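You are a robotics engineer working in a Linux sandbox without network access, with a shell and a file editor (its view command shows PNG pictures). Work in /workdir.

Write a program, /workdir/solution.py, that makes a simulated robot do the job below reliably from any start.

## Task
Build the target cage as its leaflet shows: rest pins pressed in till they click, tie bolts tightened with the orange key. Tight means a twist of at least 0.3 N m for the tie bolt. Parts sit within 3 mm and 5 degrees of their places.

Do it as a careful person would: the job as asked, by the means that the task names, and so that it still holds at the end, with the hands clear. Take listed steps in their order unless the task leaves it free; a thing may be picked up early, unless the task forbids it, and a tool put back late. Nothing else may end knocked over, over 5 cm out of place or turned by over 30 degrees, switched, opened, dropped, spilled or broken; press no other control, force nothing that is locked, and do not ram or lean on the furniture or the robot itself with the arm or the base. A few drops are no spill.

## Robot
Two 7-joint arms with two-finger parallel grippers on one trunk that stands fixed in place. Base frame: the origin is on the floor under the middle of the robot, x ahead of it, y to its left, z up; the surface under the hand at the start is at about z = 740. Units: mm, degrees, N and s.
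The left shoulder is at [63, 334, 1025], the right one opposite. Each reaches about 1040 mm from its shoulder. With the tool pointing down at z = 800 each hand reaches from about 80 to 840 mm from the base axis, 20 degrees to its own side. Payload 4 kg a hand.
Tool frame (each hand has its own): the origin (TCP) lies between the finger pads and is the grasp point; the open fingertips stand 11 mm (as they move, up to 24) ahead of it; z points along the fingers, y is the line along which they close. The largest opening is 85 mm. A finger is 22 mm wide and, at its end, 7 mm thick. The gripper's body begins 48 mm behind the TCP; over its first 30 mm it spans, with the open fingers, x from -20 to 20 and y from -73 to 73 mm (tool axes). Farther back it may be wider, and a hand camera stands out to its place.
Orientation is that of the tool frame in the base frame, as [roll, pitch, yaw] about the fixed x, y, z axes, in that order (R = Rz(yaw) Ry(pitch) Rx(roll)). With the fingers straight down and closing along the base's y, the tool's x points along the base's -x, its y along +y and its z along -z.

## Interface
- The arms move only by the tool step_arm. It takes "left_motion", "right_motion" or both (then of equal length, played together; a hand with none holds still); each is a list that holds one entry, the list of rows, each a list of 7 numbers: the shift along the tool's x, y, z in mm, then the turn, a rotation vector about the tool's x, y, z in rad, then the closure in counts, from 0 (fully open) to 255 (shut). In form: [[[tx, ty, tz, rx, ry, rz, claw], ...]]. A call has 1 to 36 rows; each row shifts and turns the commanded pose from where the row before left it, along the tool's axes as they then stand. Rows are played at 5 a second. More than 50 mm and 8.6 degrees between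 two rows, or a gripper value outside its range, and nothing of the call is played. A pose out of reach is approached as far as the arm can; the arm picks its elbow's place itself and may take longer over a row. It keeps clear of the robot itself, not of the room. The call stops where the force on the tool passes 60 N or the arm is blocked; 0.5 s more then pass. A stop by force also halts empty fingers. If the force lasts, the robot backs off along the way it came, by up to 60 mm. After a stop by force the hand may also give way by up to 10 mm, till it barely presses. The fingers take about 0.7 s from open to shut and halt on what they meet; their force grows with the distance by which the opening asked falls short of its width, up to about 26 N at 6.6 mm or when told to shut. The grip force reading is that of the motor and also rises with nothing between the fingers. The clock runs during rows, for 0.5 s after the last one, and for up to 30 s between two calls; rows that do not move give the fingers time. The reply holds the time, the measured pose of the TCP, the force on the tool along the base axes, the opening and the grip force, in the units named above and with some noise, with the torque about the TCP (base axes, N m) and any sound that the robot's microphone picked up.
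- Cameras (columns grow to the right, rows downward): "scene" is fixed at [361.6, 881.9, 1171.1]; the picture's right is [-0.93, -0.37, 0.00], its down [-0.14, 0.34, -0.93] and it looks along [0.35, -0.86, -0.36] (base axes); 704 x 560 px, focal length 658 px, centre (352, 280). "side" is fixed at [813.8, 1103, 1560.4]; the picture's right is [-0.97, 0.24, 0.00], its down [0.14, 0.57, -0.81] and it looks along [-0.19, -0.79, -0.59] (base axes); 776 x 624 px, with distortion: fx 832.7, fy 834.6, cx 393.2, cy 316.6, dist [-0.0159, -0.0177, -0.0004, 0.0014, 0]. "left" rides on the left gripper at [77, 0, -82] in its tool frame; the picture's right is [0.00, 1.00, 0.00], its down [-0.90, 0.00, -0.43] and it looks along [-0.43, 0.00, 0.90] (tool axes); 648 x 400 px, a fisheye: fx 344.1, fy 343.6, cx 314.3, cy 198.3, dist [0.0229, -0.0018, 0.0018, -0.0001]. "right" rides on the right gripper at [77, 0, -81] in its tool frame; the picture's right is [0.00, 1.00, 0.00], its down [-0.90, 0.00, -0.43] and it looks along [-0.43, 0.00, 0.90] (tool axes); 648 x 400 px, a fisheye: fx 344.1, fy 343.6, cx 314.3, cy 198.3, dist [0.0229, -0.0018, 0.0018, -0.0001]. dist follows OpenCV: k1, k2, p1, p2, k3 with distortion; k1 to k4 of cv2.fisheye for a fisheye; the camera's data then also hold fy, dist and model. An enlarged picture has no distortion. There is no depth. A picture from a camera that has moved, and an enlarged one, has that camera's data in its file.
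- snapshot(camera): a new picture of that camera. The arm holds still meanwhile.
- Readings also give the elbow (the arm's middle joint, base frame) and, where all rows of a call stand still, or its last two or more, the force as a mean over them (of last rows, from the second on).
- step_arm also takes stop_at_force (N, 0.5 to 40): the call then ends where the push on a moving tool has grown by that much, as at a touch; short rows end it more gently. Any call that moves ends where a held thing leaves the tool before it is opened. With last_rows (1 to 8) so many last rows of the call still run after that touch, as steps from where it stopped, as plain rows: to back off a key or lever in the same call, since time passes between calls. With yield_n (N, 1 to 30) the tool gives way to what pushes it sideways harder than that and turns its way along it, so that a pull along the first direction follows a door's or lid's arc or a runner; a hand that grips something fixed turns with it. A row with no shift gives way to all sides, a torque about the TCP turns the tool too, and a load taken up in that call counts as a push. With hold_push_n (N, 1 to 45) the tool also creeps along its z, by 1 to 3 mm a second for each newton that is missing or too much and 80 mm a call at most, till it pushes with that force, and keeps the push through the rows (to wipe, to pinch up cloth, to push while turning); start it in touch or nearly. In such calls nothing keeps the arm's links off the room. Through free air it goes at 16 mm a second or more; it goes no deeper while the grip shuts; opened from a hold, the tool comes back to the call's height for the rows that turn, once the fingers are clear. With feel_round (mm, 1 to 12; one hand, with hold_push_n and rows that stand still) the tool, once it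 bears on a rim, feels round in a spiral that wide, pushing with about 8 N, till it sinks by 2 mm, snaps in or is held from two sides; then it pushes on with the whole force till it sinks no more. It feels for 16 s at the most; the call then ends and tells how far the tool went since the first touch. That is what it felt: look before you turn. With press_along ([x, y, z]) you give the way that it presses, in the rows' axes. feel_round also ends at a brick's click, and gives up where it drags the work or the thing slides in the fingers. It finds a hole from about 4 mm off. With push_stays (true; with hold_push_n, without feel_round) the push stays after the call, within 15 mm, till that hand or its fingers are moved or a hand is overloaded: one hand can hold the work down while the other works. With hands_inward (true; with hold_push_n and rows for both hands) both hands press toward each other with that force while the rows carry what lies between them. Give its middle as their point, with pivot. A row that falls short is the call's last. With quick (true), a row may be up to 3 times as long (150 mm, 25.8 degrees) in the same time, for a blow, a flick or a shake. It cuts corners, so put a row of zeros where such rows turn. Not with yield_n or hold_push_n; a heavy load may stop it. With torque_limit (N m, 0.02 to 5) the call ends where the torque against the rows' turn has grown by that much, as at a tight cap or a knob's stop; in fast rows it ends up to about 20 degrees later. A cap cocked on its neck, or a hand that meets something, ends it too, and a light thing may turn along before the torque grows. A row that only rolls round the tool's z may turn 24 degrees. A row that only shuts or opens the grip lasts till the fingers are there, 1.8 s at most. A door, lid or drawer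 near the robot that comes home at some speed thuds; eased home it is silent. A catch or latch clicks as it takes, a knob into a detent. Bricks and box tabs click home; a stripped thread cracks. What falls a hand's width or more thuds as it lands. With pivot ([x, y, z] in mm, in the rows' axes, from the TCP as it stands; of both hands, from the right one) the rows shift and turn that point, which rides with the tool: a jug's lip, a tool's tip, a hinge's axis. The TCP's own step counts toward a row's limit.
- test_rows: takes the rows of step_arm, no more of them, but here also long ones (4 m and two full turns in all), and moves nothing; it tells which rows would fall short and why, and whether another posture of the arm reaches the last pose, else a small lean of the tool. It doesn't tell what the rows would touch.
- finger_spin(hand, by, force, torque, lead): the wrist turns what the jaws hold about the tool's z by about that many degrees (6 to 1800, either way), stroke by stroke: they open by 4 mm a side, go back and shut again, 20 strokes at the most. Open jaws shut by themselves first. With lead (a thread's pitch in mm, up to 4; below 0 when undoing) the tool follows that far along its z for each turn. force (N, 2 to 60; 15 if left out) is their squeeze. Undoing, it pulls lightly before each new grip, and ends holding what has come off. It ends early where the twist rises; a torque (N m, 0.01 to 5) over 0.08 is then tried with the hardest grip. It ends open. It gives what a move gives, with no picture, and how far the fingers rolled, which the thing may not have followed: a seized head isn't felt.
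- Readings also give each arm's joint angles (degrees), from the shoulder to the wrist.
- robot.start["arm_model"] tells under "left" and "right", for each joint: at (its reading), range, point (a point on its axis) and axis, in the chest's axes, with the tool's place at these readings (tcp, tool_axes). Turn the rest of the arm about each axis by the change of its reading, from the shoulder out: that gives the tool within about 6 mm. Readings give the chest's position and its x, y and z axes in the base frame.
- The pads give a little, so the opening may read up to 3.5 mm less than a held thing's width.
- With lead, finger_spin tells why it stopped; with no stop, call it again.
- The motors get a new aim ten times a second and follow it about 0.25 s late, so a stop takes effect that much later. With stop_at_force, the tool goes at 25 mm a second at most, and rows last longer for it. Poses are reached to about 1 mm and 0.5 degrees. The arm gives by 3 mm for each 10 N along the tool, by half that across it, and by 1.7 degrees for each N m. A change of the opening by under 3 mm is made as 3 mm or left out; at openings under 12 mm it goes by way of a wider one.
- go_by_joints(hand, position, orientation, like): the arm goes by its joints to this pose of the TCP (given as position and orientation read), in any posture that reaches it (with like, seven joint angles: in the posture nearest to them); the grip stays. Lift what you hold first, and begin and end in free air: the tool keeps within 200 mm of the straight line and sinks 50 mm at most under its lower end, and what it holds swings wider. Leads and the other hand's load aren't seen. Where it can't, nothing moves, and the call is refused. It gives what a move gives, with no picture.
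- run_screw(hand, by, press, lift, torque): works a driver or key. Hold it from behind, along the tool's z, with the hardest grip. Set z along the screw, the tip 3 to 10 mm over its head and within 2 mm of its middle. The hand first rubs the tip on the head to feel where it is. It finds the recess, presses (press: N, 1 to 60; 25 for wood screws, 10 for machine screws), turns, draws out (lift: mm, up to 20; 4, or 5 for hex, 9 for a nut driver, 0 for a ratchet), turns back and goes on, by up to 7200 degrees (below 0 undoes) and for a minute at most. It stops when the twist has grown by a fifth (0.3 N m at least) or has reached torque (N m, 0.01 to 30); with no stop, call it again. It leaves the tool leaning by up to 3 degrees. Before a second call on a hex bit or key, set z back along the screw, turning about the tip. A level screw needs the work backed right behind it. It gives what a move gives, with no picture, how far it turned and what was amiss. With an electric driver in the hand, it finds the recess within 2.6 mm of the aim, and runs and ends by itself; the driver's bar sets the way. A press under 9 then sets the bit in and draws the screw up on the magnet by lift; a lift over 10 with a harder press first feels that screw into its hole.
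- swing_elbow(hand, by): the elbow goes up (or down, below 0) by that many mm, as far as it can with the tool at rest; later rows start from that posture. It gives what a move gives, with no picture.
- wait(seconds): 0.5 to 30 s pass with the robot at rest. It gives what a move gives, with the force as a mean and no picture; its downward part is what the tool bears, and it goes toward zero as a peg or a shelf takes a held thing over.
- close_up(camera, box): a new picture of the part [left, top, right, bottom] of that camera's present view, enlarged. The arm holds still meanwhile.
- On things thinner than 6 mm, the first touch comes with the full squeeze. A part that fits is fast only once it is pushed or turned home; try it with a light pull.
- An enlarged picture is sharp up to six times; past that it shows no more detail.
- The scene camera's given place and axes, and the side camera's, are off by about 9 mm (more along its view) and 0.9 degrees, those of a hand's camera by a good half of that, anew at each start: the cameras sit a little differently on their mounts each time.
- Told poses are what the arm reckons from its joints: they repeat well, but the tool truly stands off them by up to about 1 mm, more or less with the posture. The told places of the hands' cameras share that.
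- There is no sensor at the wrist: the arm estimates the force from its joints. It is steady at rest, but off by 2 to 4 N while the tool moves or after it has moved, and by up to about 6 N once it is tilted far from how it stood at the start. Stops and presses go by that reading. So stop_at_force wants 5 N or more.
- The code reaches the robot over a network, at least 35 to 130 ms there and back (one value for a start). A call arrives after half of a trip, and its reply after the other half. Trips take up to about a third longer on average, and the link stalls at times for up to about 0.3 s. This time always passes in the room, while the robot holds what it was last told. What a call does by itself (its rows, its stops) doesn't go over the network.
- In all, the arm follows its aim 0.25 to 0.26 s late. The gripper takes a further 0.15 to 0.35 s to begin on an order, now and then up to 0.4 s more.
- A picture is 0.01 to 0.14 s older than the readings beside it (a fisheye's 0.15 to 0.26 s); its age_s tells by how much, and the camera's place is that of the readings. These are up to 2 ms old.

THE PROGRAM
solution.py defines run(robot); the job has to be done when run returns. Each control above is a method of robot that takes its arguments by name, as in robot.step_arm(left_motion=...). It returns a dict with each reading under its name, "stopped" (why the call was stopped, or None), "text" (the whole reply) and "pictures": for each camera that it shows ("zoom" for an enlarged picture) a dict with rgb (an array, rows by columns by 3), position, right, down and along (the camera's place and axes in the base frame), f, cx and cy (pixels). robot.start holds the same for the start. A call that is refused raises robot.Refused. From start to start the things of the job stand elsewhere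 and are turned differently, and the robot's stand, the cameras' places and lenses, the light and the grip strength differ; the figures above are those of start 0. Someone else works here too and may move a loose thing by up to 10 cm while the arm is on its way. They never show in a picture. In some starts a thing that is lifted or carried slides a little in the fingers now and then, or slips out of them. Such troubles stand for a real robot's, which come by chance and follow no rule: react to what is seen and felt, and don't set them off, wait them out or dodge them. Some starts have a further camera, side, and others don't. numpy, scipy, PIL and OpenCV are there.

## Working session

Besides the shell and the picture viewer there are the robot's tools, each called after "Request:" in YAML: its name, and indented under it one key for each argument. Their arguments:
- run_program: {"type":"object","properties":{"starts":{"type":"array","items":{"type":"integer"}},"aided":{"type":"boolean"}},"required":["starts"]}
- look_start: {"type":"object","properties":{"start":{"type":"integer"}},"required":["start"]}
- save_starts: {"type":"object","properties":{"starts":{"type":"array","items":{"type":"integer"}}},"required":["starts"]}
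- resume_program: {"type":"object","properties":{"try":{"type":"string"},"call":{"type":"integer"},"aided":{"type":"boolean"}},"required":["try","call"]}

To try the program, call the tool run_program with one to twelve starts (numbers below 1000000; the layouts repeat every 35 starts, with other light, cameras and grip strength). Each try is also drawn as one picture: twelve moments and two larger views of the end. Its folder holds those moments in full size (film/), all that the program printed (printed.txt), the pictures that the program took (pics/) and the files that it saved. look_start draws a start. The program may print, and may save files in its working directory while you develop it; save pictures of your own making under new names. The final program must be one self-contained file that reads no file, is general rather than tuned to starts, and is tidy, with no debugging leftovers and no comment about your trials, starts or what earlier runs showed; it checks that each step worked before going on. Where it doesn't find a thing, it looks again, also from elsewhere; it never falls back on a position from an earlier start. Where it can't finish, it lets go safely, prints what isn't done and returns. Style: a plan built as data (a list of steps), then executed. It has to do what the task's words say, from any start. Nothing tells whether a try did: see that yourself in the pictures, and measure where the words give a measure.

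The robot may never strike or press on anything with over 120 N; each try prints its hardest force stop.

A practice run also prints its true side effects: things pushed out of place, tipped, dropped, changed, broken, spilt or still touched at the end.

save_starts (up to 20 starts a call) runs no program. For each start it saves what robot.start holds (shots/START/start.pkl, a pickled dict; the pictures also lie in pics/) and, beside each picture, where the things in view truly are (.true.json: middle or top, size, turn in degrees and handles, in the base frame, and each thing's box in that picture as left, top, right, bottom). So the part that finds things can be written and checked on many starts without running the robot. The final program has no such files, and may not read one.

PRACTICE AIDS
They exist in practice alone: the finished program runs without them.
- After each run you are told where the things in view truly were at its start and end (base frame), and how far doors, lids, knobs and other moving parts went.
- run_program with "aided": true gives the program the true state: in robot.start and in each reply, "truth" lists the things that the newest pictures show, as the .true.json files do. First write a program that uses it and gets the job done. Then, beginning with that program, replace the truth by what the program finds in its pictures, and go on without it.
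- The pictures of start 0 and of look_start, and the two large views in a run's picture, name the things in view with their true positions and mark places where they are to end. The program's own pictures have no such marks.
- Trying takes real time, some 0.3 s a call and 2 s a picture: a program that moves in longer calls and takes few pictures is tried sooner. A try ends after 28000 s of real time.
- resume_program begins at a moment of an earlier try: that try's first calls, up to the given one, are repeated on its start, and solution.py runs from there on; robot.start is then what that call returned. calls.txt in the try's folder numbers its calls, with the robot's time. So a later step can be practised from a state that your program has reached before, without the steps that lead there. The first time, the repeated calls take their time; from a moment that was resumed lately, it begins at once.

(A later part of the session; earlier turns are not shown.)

```bash
cd /workdir; cat src/a_geometry.py src/b_shapes.py src/c_vision.py
```

```text
"""Builds the target cage: rest pins, two storeys of posts and bars, tie bolts.

All lengths are mm and all angles degrees, unless a name says otherwise. Poses are 4 x 4 matrices in the base frame.
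"""
import contextlib
import functools
import heapq
import itertools
from dataclasses import dataclass, field

import cv2
import numpy as np
from scipy.optimize import linear_sum_assignment
from scipy.spatial import ConvexHull
from scipy.spatial.transform import Rotation

UP = np.array([0.0, 0.0, 1.0])


class Trouble(Exception):
    """A step did not work out."""


# ---------------------------------------------------------------- geometry

def unit(v):
    v = np.asarray(v, float)
    return v / np.maximum(np.linalg.norm(v, axis=-1, keepdims=True), 1e-12)


def wrap(angle, period=360.0):
    return (angle + period / 2) % period - period / 2


def azimuth(v):
    v = np.asarray(v)
    return np.degrees(np.arctan2(v[..., 1], v[..., 0]))


def level(angle):
    """The level unit vector with this azimuth."""
    a = np.radians(angle)
    return np.stack([np.cos(a), np.sin(a), np.zeros_like(a)], -1)


def pose(position=(0, 0, 0), axes=None):
    T = np.eye(4)
    T[:3, 3] = position
    if axes is not None:
        T[:3, :3] = axes
    return T


def turn(axis, angle):
    return pose(axes=Rotation.from_euler(axis, angle, degrees=True).as_matrix())


def upright(position, yaw=0.0):
    return pose(position) @ turn("z", yaw)


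def inverse(T):
    return pose(-T[:3, :3].T @ T[:3, 3], T[:3, :3].T)


def carry(T, points):
    return np.asarray(points, float) @ T[:3, :3].T + T[:3, 3]


def shifted(T, by):
    return pose(by) @ T


def raised(T, by):
    return shifted(T, UP * by)


def twisted(T, twist):
    """T shifted by twist[:3] and turned about its own origin by the rotation vector twist[3:] (base axes, rad)."""
    return pose(T[:3, 3] + twist[:3], Rotation.from_rotvec(twist[3:]).as_matrix() @ T[:3, :3])


def twist_between(A, B):
    return np.r_[B[:3, 3] - A[:3, 3], Rotation.from_matrix(B[:3, :3] @ A[:3, :3].T).as_rotvec()]


def distance(A, B):
    return float(np.linalg.norm(A[:3, 3] - B[:3, 3]))


def angle_between(a, b):
    return np.degrees(np.arccos(np.clip(np.sum(unit(a) * unit(b), -1), -1, 1)))


def lean(T):
    return float(angle_between(T[:3, 2], UP))


def off_plumb(T):
    return min(lean(T), 180 - lean(T))


def yaw_of(T):
    return float(azimuth(T[:3, 0]))


def aligned(T, direction):
    """T turned the shortest way about its origin so that its z points along direction."""
    axis = np.cross(T[:3, 2], unit(direction))
    return twisted(T, np.r_[0, 0, 0, unit(axis) * np.radians(angle_between(T[:3, 2], direction))])


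def tool_pose(position, heading, tilt=0.0, roll=0.0):
    """Fingers down with the camera toward heading; tilt leans the wrist away from the camera's side."""
    axes = Rotation.from_euler("ZYX", [heading, -tilt, roll], degrees=True).as_matrix() * [1, -1, -1]
    return pose(position, axes)


def tool_angles(T):
    heading, pitch, roll = Rotation.from_matrix(T[:3, :3] * [1, -1, -1]).as_euler("ZYX", degrees=True)
    return np.array([heading, -pitch, roll])


# ---------------------------------------------------------------- shapes of the things

GREY, WARM = 0, 1
DARK, LIGHT, EITHER = 1, -1, 0


def circle(radius, sides=24):
    return radius * level(np.arange(sides) * 360.0 / sides)[:, :2]


def rectangle(half_x, half_y, corner=0.0):
    if not corner:
        return np.array([(half_x, half_y), (-half_x, half_y), (-half_x, -half_y), (half_x, -half_y)], float)
    centres = rectangle(half_x - corner, half_y - corner)
    return np.vstack([c + corner * level(90.0 * k + np.linspace(0, 90, 4))[:, :2] for k, c in enumerate(centres)])


class Shape:
    """Convex solids (they hide things and stand in the way) and the edges that a picture may show of them.

    An edge has a channel (GREY or WARM) and a tone: whether the thing is DARK or LIGHT in it beside what surrounds it.
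    It is known by points at the given spacing, and the true edge may lie off them by the given play.
    It is of no use where the line of sight runs along it to within end_on degrees.
    """

    def __init__(self, spacing=1.5, play=0.35, end_on=14.0):
        self.spacing, self.play, self.end_on = spacing, play, end_on
        self.solids, self.rings, self.rows = [], [], []

    def edge(self, a, b, face_1, face_2, outward, channel, tone, outline_only, group):
        count = max(1, round(np.linalg.norm(b - a) / self.spacing))
        for s in (np.arange(count) + 0.5) / count:
            self.rows.append(np.r_[a + s * (b - a), unit(b - a), face_1, face_2, outward, channel, tone, outline_only, group])

    def loft(self, sections, tone=None, channel=GREY, rims=(), centre=(0, 0), group=0):
        """A solid through the sections (z, outline); rims lists those whose edge shows even inside the outline."""
        rings = [np.c_[outline + centre, np.full(len(outline), z)] for z, outline in sections]
        self.solids.append(np.unique(np.round(ConvexHull(np.vstack(rings)).equations, 5), axis=0))
        self.rings.append(np.array(rings))
        if tone is None:
            return self
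        sides = len(rings[0])
        faces = [np.tile(-UP, (sides, 1))]
        faces += [unit(np.cross(np.roll(a, -1, 0) - a, b - a)) for a, b in zip(rings, rings[1:])]
        faces += [np.tile(UP, (sides, 1))]
        for i, ring in enumerate(rings):
            for k in range(sides):
                a, b = faces[i][k], faces[i + 1][k]
                self.edge(ring[k], ring[(k + 1) % sides], a, b, unit(a + b), channel, tone, i not in rims, group + 1 + i)
                if i + 1 < len(rings):
                    a, b = faces[i + 1][k - 1], faces[i + 1][k]
                    self.edge(ring[k], rings[i + 1][k], a, b, unit(a + b), channel, tone, True, group)
        return self

    def lathe(self, profile, tone=None, channel=GREY, rims=(), group=0):
        return self.loft([(z, circle(r)) for z, r in profile], tone, channel, rims, group=group)

    def block(self, half_x, half_y, low, high, centre=(0, 0)):
        return self.loft([(low, rectangle(half_x, half_y)), (high, rectangle(half_x, half_y))], centre=centre)

    def mark(self, centre, normal, outline, tone, channel=GREY, group=0):
        """A flat figure on a face: a hole, a dot, a stripe."""
        ring = carry(aligned(pose(centre), normal) if normal[2] > -0.99 else pose(centre) @ turn("x", 180),
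                     np.c_[outline, np.zeros(len(outline))])
        for a, b in zip(ring, np.roll(ring, -1, 0)):
            self.edge(a, b, normal, normal, unit(np.cross(b - a, normal)), channel, tone, False, group)
        return self

    def done(self):
        rows = np.array(self.rows).reshape(-1, 19)
        self.point, self.tangent, self.face_1, self.face_2, self.outward = (rows[:, k:k + 3] for k in range(0, 15, 3))
        self.channel, self.tone, self.outline_only, self.group = rows[:, 15:].T.astype(int)
        self.corners = [rings.reshape(-1, 3) for rings in self.rings]
        self.hull = np.vstack(self.corners)
        self.middles = np.array([corners.mean(0) for corners in self.corners])
        self.radii = np.array([np.linalg.norm(c - middle, axis=1).max() for c, middle in zip(self.corners, self.middles)])
        return self

    def add(self, other, T):
        """Takes in a finished shape at this pose."""
        for planes, rings in zip(other.solids, other.rings):
            self.solids.append(planes @ inverse(T))
            self.rings.append(carry(T, rings))
        vectors = [v @ T[:3, :3].T for v in (other.tangent, other.face_1, other.face_2, other.outward)]
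        self.rows.extend(np.column_stack([carry(T, other.point), *vectors, other.channel, other.tone, other.outline_only,
                                          other.group]))
        return self

    @functools.lru_cache(None)
    def skin(self, spacing):
        """Points all over the solids' surfaces, their corners among them."""
        points = []
        for rings in self.rings:
            rings = np.array([np.broadcast_to(rings[0].mean(0), rings[0].shape), *rings,
                              np.broadcast_to(rings[-1].mean(0), rings[0].shape)])
            for a, b in zip(rings, rings[1:]):
                for ring in np.linspace(a, b, 2 + int(np.linalg.norm(b - a, axis=1).max() / spacing)):
                    for p, q in zip(ring, np.roll(ring, -1, 0)):
                        points.append(np.linspace(p, q, 1 + int(np.linalg.norm(q - p) / spacing), endpoint=False))
        points = np.vstack(points)
        return np.vstack([self.hull, points[np.unique(np.round(points / spacing), axis=0, return_index=True)[1]]])


MARKS = 90
PLATE_THICKNESS, STAND_THICKNESS, RACK_THICKNESS = 14.0, 14.0, 30.0
CORNER_HOLES = [(-80.0, -36.0), (80.0, -36.0), (80.0, 36.0), (-80.0, 36.0)]
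PIN_HOLES = [(-34.0, -12.0), (34.0, -12.0), (0.0, 16.0)]
STAND_HOLES = [(x, y) for x in (-87.0, -29.0, 29.0, 87.0) for y in (-29.0, 29.0)]
RACK_PINS = [(-70.0, -44.0), (-70.0, 0.0), (-70.0, 44.0)]
RACK_BOLTS = [(x, y) for x in (80.0, 140.0) for y in (-32.0, 32.0)]
RACK_DEPTH = 26.0
POST_BODY, SPIGOT, BAR_HEIGHT = 45.0, 7.0, 16.0
PIN_BODY, PIN_STEM = 33.0, 10.0
BOLT_HEAD, BOLT_WASHER, BOLT_LENGTH = 8.0, 9.8, 141.0
SHANK = [(-BOLT_LENGTH, 3.2), (0.8 - BOLT_LENGTH, 3.85), (-BOLT_WASHER, 3.85)]
KEY_LENGTH = 85.7
DOT = 3.15
DRAWING = pose((0, 0, 2)) @ turn("x", 60) @ pose((101, 50.3, 0))
DRAWN_PINS = carry(DRAWING, [(0.62 * x, 0.62 * y, 0) for x, y in PIN_HOLES])


def plate_shape():
    """Origin in the middle of the top face, as with the stand."""
    shape = Shape().loft([(-PLATE_THICKNESS, rectangle(100, 55, 8)), (0, rectangle(100, 55, 8))])
    for hole in CORNER_HOLES:
        shape.mark((*hole, 0), UP, circle(7.5, 32), DARK, group=MARKS)
    for hole in PIN_HOLES:
        shape.mark((*hole, 0), UP, circle(4.42), DARK, group=MARKS)
    return shape.mark((0, -49, 0.1), UP, rectangle(50, 2.95), LIGHT, WARM).done()


def stand_shape():
    shape = Shape(3.0).loft([(-STAND_THICKNESS, rectangle(111, 52, 6)), (0, rectangle(111, 52, 6))])
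    for hole in STAND_HOLES:
        shape.mark((*hole, 0), UP, circle(8.0), DARK, group=MARKS)
    return shape.done()


def rack_shape():
    """Origin on the top face, at the key's hole."""
    outline = rectangle(125, 60, 6) + (35, 0)
    shape = Shape(4.0).loft([(-RACK_THICKNESS, outline), (0, outline)], EITHER, rims=(1,))
    for hole, radius in [((0, 0), 4.1), *((h, 4.9) for h in RACK_PINS), *((h, 4.75) for h in RACK_BOLTS)]:
        shape.mark((*hole, 0), UP, circle(radius, 16), DARK, group=MARKS)
    return shape.done()


def tray_shape():
    """Origin on the table under the middle; known by the edges of its rim."""
    half_x, half_y, height = 141, 121, 30
    shape = Shape(4.0, 1.0).loft([(0, rectangle(half_x, half_y, 12)), (height, rectangle(half_x, half_y, 12))], DARK)
    shape.solids, shape.rings = [], []
    for side in (1, -1):
        shape.block(half_x, 2, 0, height, (0, side * (half_y - 2))).block(2, half_y, 0, height, (side * (half_x - 2), 0))
    return shape.block(half_x, half_y, 0, 2).done()


def leaflet_shape():
    """Origin on the table under the middle of the lower edge, y toward the back; known by its view from above."""
    shape = Shape(3.0).loft([(0, rectangle(212, 80) + (0, 79.5)), (266, rectangle(212, 4) + (0, 157))])
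    shape.mark(DRAWING[:3, 3], DRAWING[:3, 2], rectangle(62, 34, 5), DARK)
    shape.mark(DRAWING[:3, 3], DRAWING[:3, 2], rectangle(42, 15), LIGHT)
    for dot in DRAWN_PINS:
        shape.mark(dot, DRAWING[:3, 2], circle(4.7), LIGHT, WARM, MARKS)
    return shape.done()


def post_shape():
    """Origin in the middle, z along the post, x through a corner of the hexagon."""
    shoulder, end = POST_BODY / 2, POST_BODY / 2 + SPIGOT
    shape = Shape().loft([(0.4 - shoulder, circle(12.69, 6)), (shoulder - 0.4, circle(12.69, 6))], DARK)
    shape.lathe([(shoulder - 0.4, 6.95), (end - 1.2, 6.95), (end, 5.75)], EITHER, rims=(1,), group=10)
    shape.lathe([(-end, 5.75), (1.2 - end, 6.95), (0.4 - shoulder, 6.95)], EITHER, rims=(1,), group=20)
    for k in range(6):
        normal = level(30.0 + 60 * k)
        shape.mark(normal * 11.2 - UP * 10 * (-1) ** k, normal, circle(DOT, 16), LIGHT, group=MARKS)
    for side in (1, -1):
        shape.mark(UP * side * (end - 1.0), UP * side, circle(4.3), DARK, group=MARKS + 1)
    return shape.done()


def bar_shape(half_span, dots):
    """Origin in the middle, x along the bar, z along its holes."""
    outline, half = rectangle(half_span + 13, 12, 3), BAR_HEIGHT / 2
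    shape = Shape(2.0).loft([(-half, outline), (half, outline)], DARK)
    for x in dots:
        for normal, depth in ((UP, half + 0.3), (level(90.0), 12.2), (level(-90.0), 12.2)):
            shape.mark((x, 0, 0) + normal * depth, normal, circle(DOT, 16), LIGHT, group=MARKS)
    for x, side in itertools.product((-half_span, half_span), (1, -1)):
        shape.mark((x, 0, side * half), UP * side, circle(7.75), EITHER, group=30)
    return shape.done()


def pin_shape():
    """Origin on top of the red cap."""
    shape = Shape(0.7, 0.6).lathe([(-PIN_BODY, 6.9), (-11, 6.9)], EITHER)
    shape.lathe([(-11, 7.25), (-3.5, 7.25), (-1, 6.0), (0, 3.5)], LIGHT, WARM, rims=(0,), group=MARKS)
    return shape.lathe([(-PIN_BODY - PIN_STEM, 3.0), (1 - PIN_BODY - PIN_STEM, 4.0), (-PIN_BODY, 4.0)], EITHER, group=10).done()


def bolt_shape(shank=DARK):
    """Origin on top of the head."""
    shape = Shape().lathe(SHANK, shank)
    shape.lathe([(-BOLT_WASHER, 10.45), (-BOLT_HEAD, 10.45)], DARK, group=MARKS)
    shape.lathe([(-BOLT_HEAD, 6.5), (-0.5, 6.5), (0, 6.0)], EITHER, group=20)
    return shape.mark((0, 0, 0), UP, circle(3.65), DARK, group=30).done()


def shank_shape():
    """Of a bolt that is seen from behind its head; the rim of the tip counts as its mark."""
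    shape = Shape(0.6, 0.6, end_on=2.0).lathe([(0.8 - BOLT_LENGTH, 4.0), (-BOLT_LENGTH / 2, 3.9)], DARK, group=MARKS - 1)
    return shape.lathe(SHANK[1:]).lathe([(-BOLT_WASHER, 11.0), (0, 11.0)]).done()


def key_shape(shaft=EITHER):
    """Origin in the middle of the handle, x along it."""
    wide, narrow = rectangle(30, 8, 5), rectangle(27, 5, 2)
    shape = Shape().loft([(-10, narrow), (-7, wide), (7, wide), (10, narrow)], LIGHT, WARM, group=MARKS)
    return shape.loft([(-KEY_LENGTH, circle(3.46, 6)), (-10, circle(3.46, 6))], shaft).done()


def shaft_shape():
    """Of the key as the hand's camera sees it; the rim of the tip counts as its mark."""
    shape = Shape(0.6).loft([(-KEY_LENGTH, circle(3.46, 6)), (12 - KEY_LENGTH, circle(3.46, 6))], EITHER, group=MARKS - 1)
    return shape.block(31, 8, -8, 10).done()


def finger_tip(opening):
    """How far the fingertips stand ahead of the TCP."""
    return np.sqrt(57.15 ** 2 - (opening / 2 - 4.7) ** 2) - 32.7


@functools.lru_cache(None)
def hand_shape(opening, closed=None):
    """The hand up to the wrist, in the tool frame; with closed, all that the fingers sweep between the two openings."""
< truncated lines 359-439 >
...* (z - self.eye[2]) / np.minimum(rays[..., 2:], -1e-3)

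    def inside(self, pixels, margin=0.0):
        return np.all((pixels >= margin) & (pixels <= self.size - 1 - margin), -1)


def sample(image, pixels):
    pixels = np.asarray(pixels, np.float32)
    flat = pixels.reshape(-1, 2)
    padded = np.pad(flat, ((0, -len(flat) % 1024), (0, 0))).reshape(-1, 1024, 2)
    values = cv2.remap(image, padded, None, cv2.INTER_LINEAR, borderMode=cv2.BORDER_REPLICATE)
    return values.reshape(-1, *image.shape[2:])[:len(flat)].reshape(pixels.shape[:-1] + image.shape[2:])


def passes_near(shape, T, eye, points, margin):
    """For each solid and each point: whether the line of sight comes within margin of the ball around the solid."""
    lengths, middles = np.linalg.norm(points - eye, axis=1), carry(T, shape.middles) - eye
    ahead = middles @ ((points - eye) / lengths[:, None]).T
    nearest = np.clip(ahead, 0, lengths)
    return np.sum(middles ** 2, 1)[:, None] - 2 * ahead * nearest + nearest ** 2 < (shape.radii[:, None] + margin) ** 2


def hidden(shape, T, eye, points, margin):
    """Which points the shape, grown by margin, hides from the eye; a solid that houses the eye hides nothing."""
    result = np.zeros(len(points), bool)
    start, steps = carry(inverse(T), eye), (points - eye) @ T[:3, :3]
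    lengths = np.linalg.norm(steps, axis=1)
    for planes, near in zip(shape.solids, passes_near(shape, T, eye, points, 3)):
        near = np.flatnonzero(near & ~result)
        depth = margin - planes[:, 3] - planes[:, :3] @ start
        if len(near) and depth.min() < 0:
            rate = steps[near] @ planes[:, :3].T
            cut = depth / np.where(np.abs(rate) < 1e-9, 1e-9, rate)
            enter = np.where(rate < -1e-9, cut, 0).max(1)
            leave = np.where(rate < -1e-9, 1, cut).min(1)
            result[near] = enter < np.minimum(leave, 1 - max(margin, 0) * 3 / lengths[near])
    return result


def visible_edges(shape, T, view, screens):
    """Indices of the shape's edge points that the view should show."""
    sight = unit(carry(inverse(T), view.eye) - shape.point)
    facing_1, facing_2 = np.sum(sight * shape.face_1, 1), np.sum(sight * shape.face_2, 1)
    grazing = np.clip(1.5 * distance(view.pose, T) / view.focal[0], 0.12, 0.25)
    shown = np.where(shape.outline_only, facing_1 * facing_2 < 0, np.maximum(facing_1, facing_2) > grazing)
    index = np.flatnonzero(shown & (np.abs(np.sum(sight * shape.tangent, 1)) < np.cos(np.radians(shape.end_on))))
    points = carry(T, shape.point[index])
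    keep = view.inside(view.project(points), 4)
    index, points = index[keep], points[keep]
    covered = hidden(shape, T, view.eye, points + 1.5 * unit(view.eye - points), -0.12)
    for other, place in screens:
        covered |= hidden(other, place, view.eye, points, 0.5)
    return index[~covered]


INDEPENDENT_POINTS = 40


@dataclass
class Matches:
    """Edge points found in a picture: each has to lie in a plane through the camera."""
    index: np.ndarray
    normal: np.ndarray
    found: np.ndarray
    eye: np.ndarray
    pixel: float


def match_edges(shape, T, view, index, reach, rough=False):
    points = carry(T, shape.point[index])
    pixels = view.project(points)
    along = unit(view.project(points + 0.1 * shape.tangent[index] @ T[:3, :3].T) - pixels)
    across = along[:, ::-1] * [1, -1]
    outward = view.project(points + 0.1 * shape.outward[index] @ T[:3, :3].T) - pixels
    across *= np.where(np.sum(across * outward, 1) < 0, -1, 1)[:, None]
    pixel = float(np.median(np.linalg.norm(points - view.eye, axis=1)) / view.focal[0])
    width = int(np.ceil(reach / pixel)) + 1
    offsets = np.arange(-width - 2, width + 3)
    grid = pixels[:, None, None] + offsets[:, None, None] * across[:, None, None] + \
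        np.array([-1.0, 0, 1])[:, None] * along[:, None, None]
    warm = shape.channel[index][:, None] == WARM
    images = view.silhouettes if rough else view.channels
    profile = np.where(warm, *(sample(images[c], grid).mean(2) for c in (WARM, GREY)))
    slope = (profile[:, 2:] - profile[:, :-2]) / 2
    tone = shape.tone[index][:, None]
    slope = np.where(tone == EITHER, np.abs(slope), slope * tone)
    peak = slope[:, 1:-1]
    contrast = peak / np.where(warm, 150, profile[:, 2:-2] + 50)
    valid = (peak >= slope[:, :-2]) & (peak > slope[:, 2:]) & (contrast > 0.022)
    merit = valid * np.sqrt(np.clip(contrast, 0, 0.25)) * np.exp(-0.7 * (offsets[2:-2] / width) ** 2)
    best, rows = merit.argmax(1), np.arange(len(index))
    before, at, after = (slope[rows, best + k] for k in range(3))
    offset = offsets[2:-2][best] + 0.5 * (before - after) / np.minimum(before - 2 * at + after, -1e-6)
    spot = pixels + across * np.clip(offset, -width - 1, width + 1)[:, None]
    normal = unit(np.cross(view.rays(spot), view.rays(spot + along)))
    normal *= np.sign(np.sum(normal * (view.rays(spot + across) - view.rays(spot)), 1))[:, None]
    return Matches(index, normal, merit[rows, best] > 0, view.eye, pixel)


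def misfit(shape, T, matches):
    """The edge points' distances from their planes, and how these change with a twist of T."""
    points = carry(T, shape.point[matches.index])
    rates = np.c_[matches.normal, np.cross(points - T[:3, 3], matches.normal)]
    return np.sum(matches.normal * (points - matches.eye), 1), rates


@dataclass
class Fit:
    pose: np.ndarray
    support: float = 0.0
    mark_support: float = 0.0
    count: int = 0      # edge points that were found
    shown: int = 0      # those that should be
    information: np.ndarray = field(default_factory=lambda: np.zeros((6, 6)))

    @property
    def merit(self):
        """From 0 to 1: how well the pictures bear the pose out."""
        return (2 * self.support + self.mark_support) / 3 * min(1.0, self.count / 40)

    def weight(self):
        """By which to rank fits to the same pictures."""
        return self.merit * self.count


def known_to(shifts, turns, axes=np.eye(3)):
    """The information matrix of a pose that is known to these mm along, and degrees about, the given axes."""
    frame = np.kron(np.eye(2), axes)
    return frame @ np.diag(1 / np.r_[shifts, np.radians(turns)] ** 2) @ frame.T


def spread(side, height, tilt, spin):
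    return known_to((side, side, height), (tilt, tilt, spin))


def fit_shape(shape, guess, views, prior, reach, screens=(), rough=False):
    """Moves the shape till its edges lie on the pictures' edges; prior ties it to the guess.

    A rough fit heeds only the outline of what is dark or warm, and so finds its way from farther off.
    """
    T, result = guess, Fit(guess)
    finest = max(3.0 if rough else shape.play, 1.2 * np.mean([np.linalg.norm(v.eye - T[:3, 3]) / v.focal[0] for v in views]))
    rounds = max(1, int(np.ceil(np.log(max(reach / finest, 1)) / np.log(1.6))))
    outline = carry(T, shape.point[::max(1, len(shape.point) // 80)])
    blocking = [[body for body in [*screens, *view.screens] if passes_near(*body, view.eye, outline, 15).any()] for view in views]
    for width in np.r_[[reach] * (1 + rough), np.geomspace(max(reach, finest), finest, rounds + 1)]:
        indices = [visible_edges(shape, T, view, bodies) for view, bodies in zip(views, blocking)]
        if rough:
            indices = [index[shape.outline_only[index] * shape.tone[index] != 0] for index in indices]
        found = [match_edges(shape, T, view, index, width, rough) for view, index in zip(views, indices) if len(index) > 5]
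        if not found:
            return Fit(guess)
        for _ in range(3):
            errors, rates = (np.concatenate(a) for a in zip(*(misfit(shape, T, m) for m in found)))
            weights = np.concatenate([m.found * np.where(shape.tone[m.index] == EITHER, 0.4, 1.0) for m in found])
            weights = weights / (1 + (errors / (0.4 * width)) ** 2) ** 2 / max(width, finest) ** 2
            weights *= min(1.0, INDEPENDENT_POINTS * len(found) / len(weights))
            information = rates.T @ (rates * weights[:, None])
            pull = rates.T @ (errors * weights) + prior @ twist_between(guess, T)
            T = twisted(T, -np.linalg.solve(information + prior, pull))
        good = np.concatenate([m.found for m in found]) & (np.abs(errors) < finest)
        marks = np.concatenate([shape.group[m.index] >= MARKS for m in found])
        mark_support = good[marks].mean() if marks.sum() > 8 else good.mean()
        result = Fit(T, good.mean(), mark_support, int(good.sum()), len(good), information)
    return result


def fit_apart(shape, guess, views, prior, reach, screens):
    """As fit_shape, but view by view, since no two views agree to a hair; the results are then joined."""
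    fits = [fit_shape(shape, guess, [view], prior, reach, screens) for view in views]
    doubt, information, pull = np.linalg.inv(spread(0.8, 0.8, 0.5, 0.5)), np.zeros((6, 6)), np.zeros(6)
    for fit in fits:
        trust = np.linalg.inv(np.eye(6) + fit.information @ doubt) * fit.merit ** 2
        information += trust @ fit.information
        pull += trust @ (fit.information + prior) @ twist_between(guess, fit.pose)
    supports = np.average([(fit.support, fit.mark_support) for fit in fits], 0, [fit.shown + 1e-6 for fit in fits])
    counts = np.sum([(fit.count, fit.shown) for fit in fits], 0)
    return Fit(twisted(guess, np.linalg.solve(information + prior, pull)), *supports, *counts)


def seat_camera(sightings, mounting):
    """From (view, fit) pairs of one level thing, and the information on the camera's mounting that there is so far:

    the camera's true pose in its supposed frame, the new information, the thing's pose, and how ill each pair agrees.
    """
    thing = first = sightings[-1][1].pose
    correction, prior = np.zeros(6), spread(30, 30, 0.3, 10)
    for _ in range(3):
        normal, discords = np.zeros((12, 12)), []
        normal[:6, :6], normal[6:, 6:] = prior, mounting
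        pull = np.r_[prior @ twist_between(thing, aligned(first, UP)), -mounting @ correction]
        for view, fit in sightings:
            camera = view.pose @ twisted(np.eye(4), correction)
            seen = camera @ inverse(view.pose) @ fit.pose
            axes, lever, error = camera[:3, :3], seen[:3, 3] - camera[:3, 3], twist_between(thing, seen)
            rates = np.c_[np.eye(6), -np.block([[axes, np.cross(axes.T, lever).T], [np.zeros((3, 3)), axes]])]
            doubt = np.linalg.inv(fit.information + spread(50, 50, 9, 9)) + np.linalg.inv(spread(0.4, 0.4, 0.1, 0.1))
            normal += rates.T @ np.linalg.solve(doubt, rates)
            pull += rates.T @ np.linalg.solve(doubt, error)
            discords.append(np.sqrt(error @ np.linalg.solve(doubt, error)))
        step = np.linalg.solve(normal, pull)
        thing, correction = twisted(thing, step[:6]), correction + step[6:]
    return twisted(np.eye(4), correction), np.linalg.inv(np.linalg.inv(normal)[6:, 6:]), thing, discords


class Chart:
    """The bench from above, put together from several views: what is dark or warm at each height."""

    def __init__(self, views, frame, halves, screens=(), cell=2.5):
        """It reaches by halves along the x and y of frame."""
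        steps = np.meshgrid(*(np.arange(-half, half + 1, cell) for half in halves), [0.0])
        self.cell, self.yaw, self.grid = cell, yaw_of(frame), carry(frame, np.concatenate(steps, -1))[..., :2]
        self.views = [(view, view.open_pixels(screens)) for view in views]
        self.layers = {}

    def layer(self, channel, z):
        """The cue where nearly all the views that show a spot agree on it."""
        if (channel, z) not in self.layers:
            size = self.grid.shape[:2]
            points = np.dstack([self.grid, np.full(size, z)])[::4, ::4]
            spots = np.moveaxis(np.indices(size)[::-1], 0, -1).astype(np.float32) / 4
            total, weights = np.zeros((2, *size), np.float32)
            for view, mask in self.views:
                coarse = np.dstack([view.project(points), 1e5 / np.sum((points - view.eye) ** 2, -1)]).astype(np.float32)
                fine = cv2.remap(coarse, spots, None, cv2.INTER_LINEAR, borderMode=cv2.BORDER_REPLICATE)
                cue, seen = (cv2.remap(image, fine[..., 0], fine[..., 1], cv2.INTER_LINEAR) for image in (view.cues[channel], mask))
                weight = seen * (1.3 - cue) * fine[..., 2]
                total, weights = total + weight * cue, weights + weight
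            self.layers[channel, z] = total / np.maximum(weights, 1e-9)
        return self.layers[channel, z]

    def pattern(self, signs):
        """For level cuts through the (channel, shape, pose) signs: weights for a cue's mean inside less that just outside."""
        half = int(max(np.linalg.norm(carry(T, sign.hull)[:, :2], axis=1).max() for _, sign, T in signs) / self.cell) + 5
        spots = np.moveaxis(np.mgrid[-half:half + 1, -half:half + 1][::-1], 0, -1) * self.cell
        cuts = {}
        for channel, sign, T in signs:
            heights = carry(T, sign.hull)[:, 2]
            for z in np.linspace(heights.min(), heights.max(), 2 * int(np.clip(np.ptp(heights) / 14, 1, 3)) + 1)[1::2]:
                points = carry(inverse(T), np.dstack([spots, np.full(spots.shape[:2], z)]))
                inside = np.any([(points @ planes[:, :3].T + planes[:, 3]).max(-1) < 0 for planes in sign.solids], 0)
                cuts[channel, 2 * round(z / 2)] = inside | cuts.get((channel, 2 * round(z / 2)), False)
        for (channel, z), inside in cuts.items():
            if inside.any():
                weights = inside / inside.sum()
                for axis, way in itertools.product((0, 1), (1, -1)):
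                    beside = (np.roll(inside, 2 * way, axis) | np.roll(inside, 3 * way, axis)) & ~(inside | np.roll(inside, way, axis))
                    weights = weights - beside / beside.sum() / 4
                yield channel, z, weights.astype(np.float32)

    def peaks(self, signs, yaws, count):
        """The best (score, shift and turn on the bench) for signs that are given as they stand over the origin."""
        pattern = list(self.pattern(signs))
        best = np.full(self.grid.shape[:2], -1.0, np.float32)
        best_yaw = np.zeros_like(best)
        for yaw in yaws:
            score = 0
            for channel, z, weights in pattern:
                turning = cv2.getRotationMatrix2D((len(weights) // 2,) * 2, float(self.yaw - yaw), 1)
                score += cv2.filter2D(self.layer(channel, z), -1, cv2.warpAffine(weights, turning, weights.shape)) / len(pattern)
            best_yaw[score > best] = yaw
            best = np.maximum(best, score)
        found = []
        for _ in range(count):
            row, column = np.unravel_index(best.argmax(), best.shape)
            found.append((float(best[row, column]), upright((*self.grid[row, column], 0), best_yaw[row, column])))
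            cv2.circle(best, (int(column), int(row)), 6, -1.0, -1)
        return found
```

```bash
cd /workdir; sed -n 232,249p src/b_shapes.py; sed -n 1,72p src/c_vision.py; cat src/d_arms.py
```

```text
@functools.lru_cache(None)
def hand_shape(opening, closed=None):
    """The hand up to the wrist, in the tool frame; with closed, all that the fingers sweep between the two openings."""
    inner = opening if closed is None else closed
    y, shut, tip, back = opening / 2, inner / 2, finger_tip(inner), finger_tip(opening)
    shape = Shape()
    for side in (1, -1):
        def strip(half_x, low, high):
            return rectangle(half_x, (high - low) / 2) + (0, side * (high + low) / 2)
        shape.loft([(back - 38, strip(11, shut, y + 7)), (tip, strip(11, shut, y + 7))])
        shape.loft([(back - 38, strip(9, y + 7, y + 14)), (tip - 5, strip(9, y + 7, y + 14))])
        shape.loft([(-66, strip(20, 8, 64 + y / 4)), (back - 43, strip(15, shut - 1, y + 32)),
                    (back - 35, strip(14, shut, y + 14))])
    shape.loft([(-108, rectangle(36, 62)), (-70, rectangle(21, 66 + y / 5)), (-48, rectangle(20, 20))])
    shape.loft([(-330, circle(47, 12)), (-105, circle(45, 12))])
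    shape.block(24, 24, -120, -78, (79, 0)).block(13, 22, -140, -92, (-51, 0)).block(26, 47, -185, -138, (66, 0))
    return shape.done()
# ---------------------------------------------------------------- pictures, and fitting shapes to them

def told_pose(picture):
    u, _, v = np.linalg.svd(np.array([picture["right"], picture["down"], picture["along"]]).T)
    return pose(picture["position"], u @ v)


class View:
    """A picture, the pose of its camera (axes: right, down, along) and the (shape, pose) pairs that block its sight."""

    def __init__(self, picture, camera=None, screens=()):
        self.pose = told_pose(picture) if camera is None else camera
        self.screens = list(screens)
        self.focal = np.array([picture["f"], picture.get("fy", picture["f"])])
        self.centre = np.array([picture["cx"], picture["cy"]])
        self.lens = picture["dist"] if picture.get("model") == "fisheye" else None
        self.size = np.array(picture["rgb"].shape[1::-1])
        red, green, blue = cv2.split(cv2.GaussianBlur(picture["rgb"].astype(np.float32), (0, 0), 0.7))
        self.channels = [(red + green + blue) / 3, 200 * (red - blue) / (red + blue + 40)]

    def cues(self):
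        """From 0 to 1 in each pixel: how much darker, and how much warmer in colour, it is than its surroundings."""
        window = np.ones((int(0.2 * self.focal[0]),) * 2, np.uint8)
        grey, warm = self.channels
        ground = cv2.blur(cv2.morphologyEx(grey, cv2.MORPH_CLOSE, window), (9, 9))
        return [np.clip((0.75 - grey / (ground + 1)) / 0.25, 0, 1), np.clip((warm - np.median(warm) - 20) / 40, 0, 1)]

    def silhouettes(self):
        return [150 - 50 * self.cues[GREY], 50 * self.cues[WARM]]

    def open_pixels(self, screens=()):
        """1 where none of the screens is in the picture."""
        mask = np.ones(self.size[::-1], np.float32)
        for shape, T in self.screens + list(screens):
            for corners in shape.corners:
                points = carry(T, corners)
                if (carry(inverse(self.pose), points)[:, 2] > 5).all():
                    outline = cv2.convexHull(self.project(points).round().astype(np.int32))
                    cv2.fillConvexPoly(mask, outline, 0.0)
        return cv2.erode(mask, np.ones((5, 5), np.uint8))

    @property
    def eye(self):
        return self.pose[:3, 3]

    def project(self, points):
        q = carry(inverse(self.pose), points)
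        if self.lens is None:
            return self.centre + self.focal * q[..., :2] / np.maximum(q[..., 2:], 1e-3)
        angle = np.arctan2(np.linalg.norm(q[..., :2], axis=-1), q[..., 2])
        bent = angle * np.polyval(np.r_[self.lens[::-1], 1], angle ** 2)
        return self.centre + self.focal * unit(q[..., :2]) * bent[..., None]

    def rays(self, pixels):
        flat = (np.asarray(pixels, float) - self.centre) / self.focal
        if self.lens is None:
            return unit(np.concatenate([flat, np.ones_like(flat[..., :1])], -1)) @ self.pose[:3, :3].T
        angle = bent = np.linalg.norm(flat, axis=-1, keepdims=True)
        for _ in range(5):
            angle = bent / np.polyval(np.r_[self.lens[::-1], 1], angle ** 2)
        return np.concatenate([unit(flat) * np.sin(angle), np.cos(angle)], -1) @ self.pose[:3, :3].T

    def on_level(self, pixels, z):
        rays = self.rays(pixels)
        return self.eye + rays * (z - self.eye[2]) / np.minimum(rays[..., 2:], -1e-3)

    def inside(self, pixels, margin=0.0):
        return np.all((pixels >= margin) & (pixels <= self.size - 1 - margin), -1)



# ---------------------------------------------------------------- arms

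UPPER_ARM, FOREARM, HAND_LENGTH = 420.8, 314.4, 309.5
WIDE_OPEN, SHUT = 85, 0
TOUCH, PUSH_LIMIT = 7.0, 30.0       # N


def between(start, goal, step=45.0, swing=8.0, start_heading=None, goal_heading=None):
    """Evenly spaced tool poses that lead from start to goal."""
    a, b = tool_angles(start), tool_angles(goal)
    a[0] = a[0] if start_heading is None else start_heading
    b[0] = a[0] + wrap(b[0] - a[0]) if goal_heading is None else goal_heading
    count = max(1, int(np.ceil(max(distance(start, goal) / step, np.linalg.norm(b - a) / swing))))
    return [tool_pose(start[:3, 3] + s * (goal[:3, 3] - start[:3, 3]), *(a + s * (b - a)))
            for s in np.arange(1, count + 1) / count]


class Arm:
    """One arm with its gripper and camera. It keeps track of the commanded pose, from which the rows count."""

    def __init__(self, robot, name):
        self.robot, self.name, self.reading = robot, name, robot.start
        self.side = 1 if name == "left" else -1
        chest = pose(robot.start["chest position"], np.array(robot.start["chest axes"]).T)
        self.shoulder = carry(chest, (63, 334 * self.side, 0))
        self.rest = tool_pose(carry(chest, (423, 636 * self.side, 55)), 40 * self.side)
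        self.offset = np.zeros(3)
        self.aim, self.doubt, self.asked_opening = self.tool, 0.3, WIDE_OPEN
        self.fisheye = View(robot.start["pictures"][name])
        self.mount = inverse(self.tool) @ self.fisheye.pose     # the camera's pose in the tool frame
        self.mounting = spread(6, 6, 0.7, 0.7)                  # how well that is known
        self.heard = ""
        self.load, self.held = None, None       # the thing in the hand, and its pose in the tool frame

    @property
    def tool(self):
        axes = Rotation.from_euler("xyz", self.reading[self.name + "_orientation"], degrees=True).as_matrix()
        return pose(self.reading[self.name + "_position"] + self.offset, axes)

    @property
    def opening(self):
        return self.reading[self.name + "_grip_width"]

    @property
    def force(self):
        return np.array(self.reading.get(self.name + "_mean force", self.reading[self.name + "_force"]))

    @property
    def twist(self):
        """The torque on the tool about the plumb line, in N m."""
        return self.reading[self.name + "_torque"][2]

    @property
    def is_resting(self):
        return distance(self.aim, self.rest) < 5

    @property
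    def is_wound(self):
        """Whether the upper arm or the forearm is rolled far out of its easy posture."""
        joints = self.reading[self.name + "_joint angles"]
        return abs(joints[2]) > 45 or abs(joints[4]) > 75

    @property
    def is_flipped(self):
        """Whether the wrist is bent the other way than in the easy posture."""
        return self.reading[self.name + "_joint angles"][5] < 0

    @property
    def has_by_head(self):
        """Whether a bolt or the key hangs from the fingers by its head."""
        return self.load.kind in (BOLT, KEY) and np.linalg.norm(self.held[:3, 3]) < 32 and 10 < self.opening < 19

    def holds(self):
        return self.load is not None and self.asked_opening == SHUT and self.opening > 3

    def heading(self, T, present=False):
        """The heading of T, counted so that a turn between two of them stays within the wrist's range."""
        middle = azimuth(T[:3, 3] - self.shoulder) - present * self.side * self.reading[self.name + "_joint angles"][6]
        return middle + wrap(tool_angles(T)[0] - middle)

    def strain(self, tools):
        """For each tool pose, 0 where the arm is at ease, more near its limits, infinite beyond them."""
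        x, z = tools[..., :3, 0], tools[..., :3, 2]
        wrist = tools[..., :3, 3] - HAND_LENGTH * z
        reach, out = np.linalg.norm(wrist - self.shoulder, axis=-1), unit(wrist - self.shoulder)
        left = unit(np.cross(UP, out))
        drop = np.arccos(np.clip((FOREARM ** 2 + reach ** 2 - UPPER_ARM ** 2) / (2 * FOREARM * reach), -1, 1))[..., None]
        forearm = out * np.cos(drop) - np.cross(out, left) * np.sin(drop)
        top, bend = np.cross(forearm, left), angle_between(forearm, z)
        x = x - (forearm + z) * (np.sum(x * forearm, -1) / np.maximum(1 + np.sum(forearm * z, -1), 0.01))[..., None]
        twist = np.degrees(np.arctan2(np.sum(x * left, -1), np.sum(x * top, -1)))
        swivel = wrap(np.degrees(np.arctan2(np.sum(z * left, -1), -np.sum(z * top, -1))), 180) * np.minimum(bend / 30, 1)
        used = np.stack([(reach - 600) / 118, (400 - reach) / 110, (bend - 80) / 33, (np.abs(twist) - 50) / 100,
                         (np.abs(twist + swivel) - 80) / 82, (300 - np.linalg.norm(wrist[..., :2], axis=-1)) / 80])
        return np.where(used.max(0) > 1, np.inf, np.sum(np.maximum(used, 0) ** 3, 0))

    def rows(self, start, poses):
        claw = 255.0 if self.asked_opening == SHUT else max(0.0, (WIDE_OPEN - self.asked_opening) / 0.334)
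        steps = [inverse(a) @ b for a, b in zip([start, *poses], poses)]
        return [[*step[:3, 3], *Rotation.from_matrix(step[:3, :3]).as_rotvec(), claw] for step in steps]

    def can_follow(self, poses):
        keep = np.unique(np.linspace(0, len(poses) - 1, 36).round().astype(int))
        try:
            reply = self.robot.test_rows(**{self.name + "_motion": [self.rows(self.aim, [poses[k] for k in keep])]})
        except self.robot.Refused:
            return False
        return "every row is in reach" in reply["text"]

    def take_reading(self, reply, doubt):
        """After a call that leaves the commanded pose near the measured one."""
        self.reading = reply
        self.aim, self.doubt = self.tool, doubt
        return reply

    def shift_frame(self, by):
        self.offset, self.aim = self.offset + by, shifted(self.aim, by)

    def play(self, poses, opening=None, **options):
        """Moves through the poses; True if nothing stopped it."""
        self.asked_opening = self.asked_opening if opening is None else opening
        for k in range(0, len(poses), 36):
            start, part = self.aim, poses[k:k + 36]
            self.reading = self.robot.step_arm(**{self.name + "_motion": [self.rows(start, part)]}, **options)
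            stop = self.reading["stopped"]
            self.heard += str(self.reading.get("heard") or "")
            if stop and "on the row's line" in stop and "stop_at_force" in options:
                self.aim = min((twisted(a, s * twist_between(a, b)) for a, b in zip([start, *part], part) for s in
                                np.linspace(0, 1, 31)), key=lambda T: distance(T, self.tool))
                self.doubt += 0.1
            elif stop:
                self.take_reading(self.reading, 0.3)
            if stop and self.load and "left the tool" in stop:
                raise Trouble(f"the {self.load.kind.name} has slipped out of the fingers")
            if stop:
                return False
            self.aim = part[-1]
        return True

    def glide(self, poses, opening=None):
        """Moves through free air, stands still and squares the commanded pose with the measured one."""
        if not self.play([*poses, poses[-1], poses[-1]], opening):
            return False
        error = twist_between(self.aim, self.tool)
        if np.linalg.norm(error[:3]) > 2.5 or np.linalg.norm(error[3:]) > 0.02:
            self.take_reading(self.reading, 1.0)
            return False
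        gain = self.doubt / (self.doubt + 1)
        self.aim, self.doubt = twisted(self.aim, gain * error), gain
        return True

    def creep(self, goal, force, step=2.0):
        """Straight down or up to the goal, till the tool meets this force; it allows for how the tool stands off its aim."""
        goal = twisted(goal, twist_between(self.tool, self.aim) * (1, 1, 0, 1, 1, 1))
        top = raised(goal, self.aim[2, 3] - goal[2, 3])
        return self.play([*between(self.aim, top), *between(top, goal, step)], stop_at_force=force)

    def push(self, heights):
        """Aims at one height after the other, till something snaps home, and eases off; it steers against the arm's give."""
        aim, tool = self.aim, self.tool
        for height in heights:
            goal = twisted(self.aim, -1.5 * twist_between(tool, self.tool) * (1, 1, 0, 1, 1, 1))
            goal[2, 3] = min(goal[2, 3], height)
            went_on = self.play(between(self.aim, goal, 2.5), stop_at_force=PUSH_LIMIT)
            if DEBUG: DEBUG("push", self.tool[2, 3] - heights[0] - 2, twist_between(tool, self.tool)[[0, 1, 3, 4]] * (1, 1, 57.3, 57.3), self.force, self.heard)
            if not went_on or "snap" in self.heard or self.force[2] > PUSH_LIMIT:
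                break
        self.play(between(self.aim, raised(aim, self.tool[2, 3] - aim[2, 3]), 8))

    def rise(self, by, step=30.0):
        return self.glide(between(self.aim, raised(self.aim, by), step))

    def grip(self, opening):
        self.play([self.aim], opening)
        return self.opening

    def look(self, points=None):
        """A picture as the hand stands: enlarged to the points, if there are any and they fit into one."""
        box = None
        if points is not None:
            self.fisheye.pose = self.tool @ self.mount
            pixels = np.clip(self.fisheye.project(points), 0, self.fisheye.size)
            half = max(np.ptp(pixels, axis=0).max() / 2 + 10, 70)
            if half < 270:
                halves = np.minimum(half, self.fisheye.size / 2)
                middle = np.clip((pixels.min(0) + pixels.max(0)) / 2, halves, self.fisheye.size - halves)
                box = [int(k) for k in (*(middle - halves), *(middle + halves))]
        if box is None:
            picture = self.robot.snapshot(camera=self.name)["pictures"][self.name]
        else:
            picture = self.robot.close_up(camera=self.name, box=box)["pictures"]["zoom"]
        return View(picture, self.tool @ self.mount, [(hand_shape(round(self.opening)), self.tool)])

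    def swing_to(self, goal):
        """By the joints, into the easy posture: the elbow up and in line with the hand. False if it finds no way."""
        orientation = Rotation.from_matrix(goal[:3, :3]).as_euler("xyz", degrees=True)
        outward = float(azimuth(goal[:3, 3] - self.shoulder))
        easy = [-self.side * outward, 22, 0, 83, 0, 85, -self.side * wrap(tool_angles(goal)[0] - outward)]
        try:
            self.take_reading(self.robot.go_by_joints(hand=self.name, position=list(goal[:3, 3] - self.offset),
                                                      orientation=list(orientation), like=easy), 1.0)
        except self.robot.Refused:
            return False
        return distance(self.tool, goal) < 5
```

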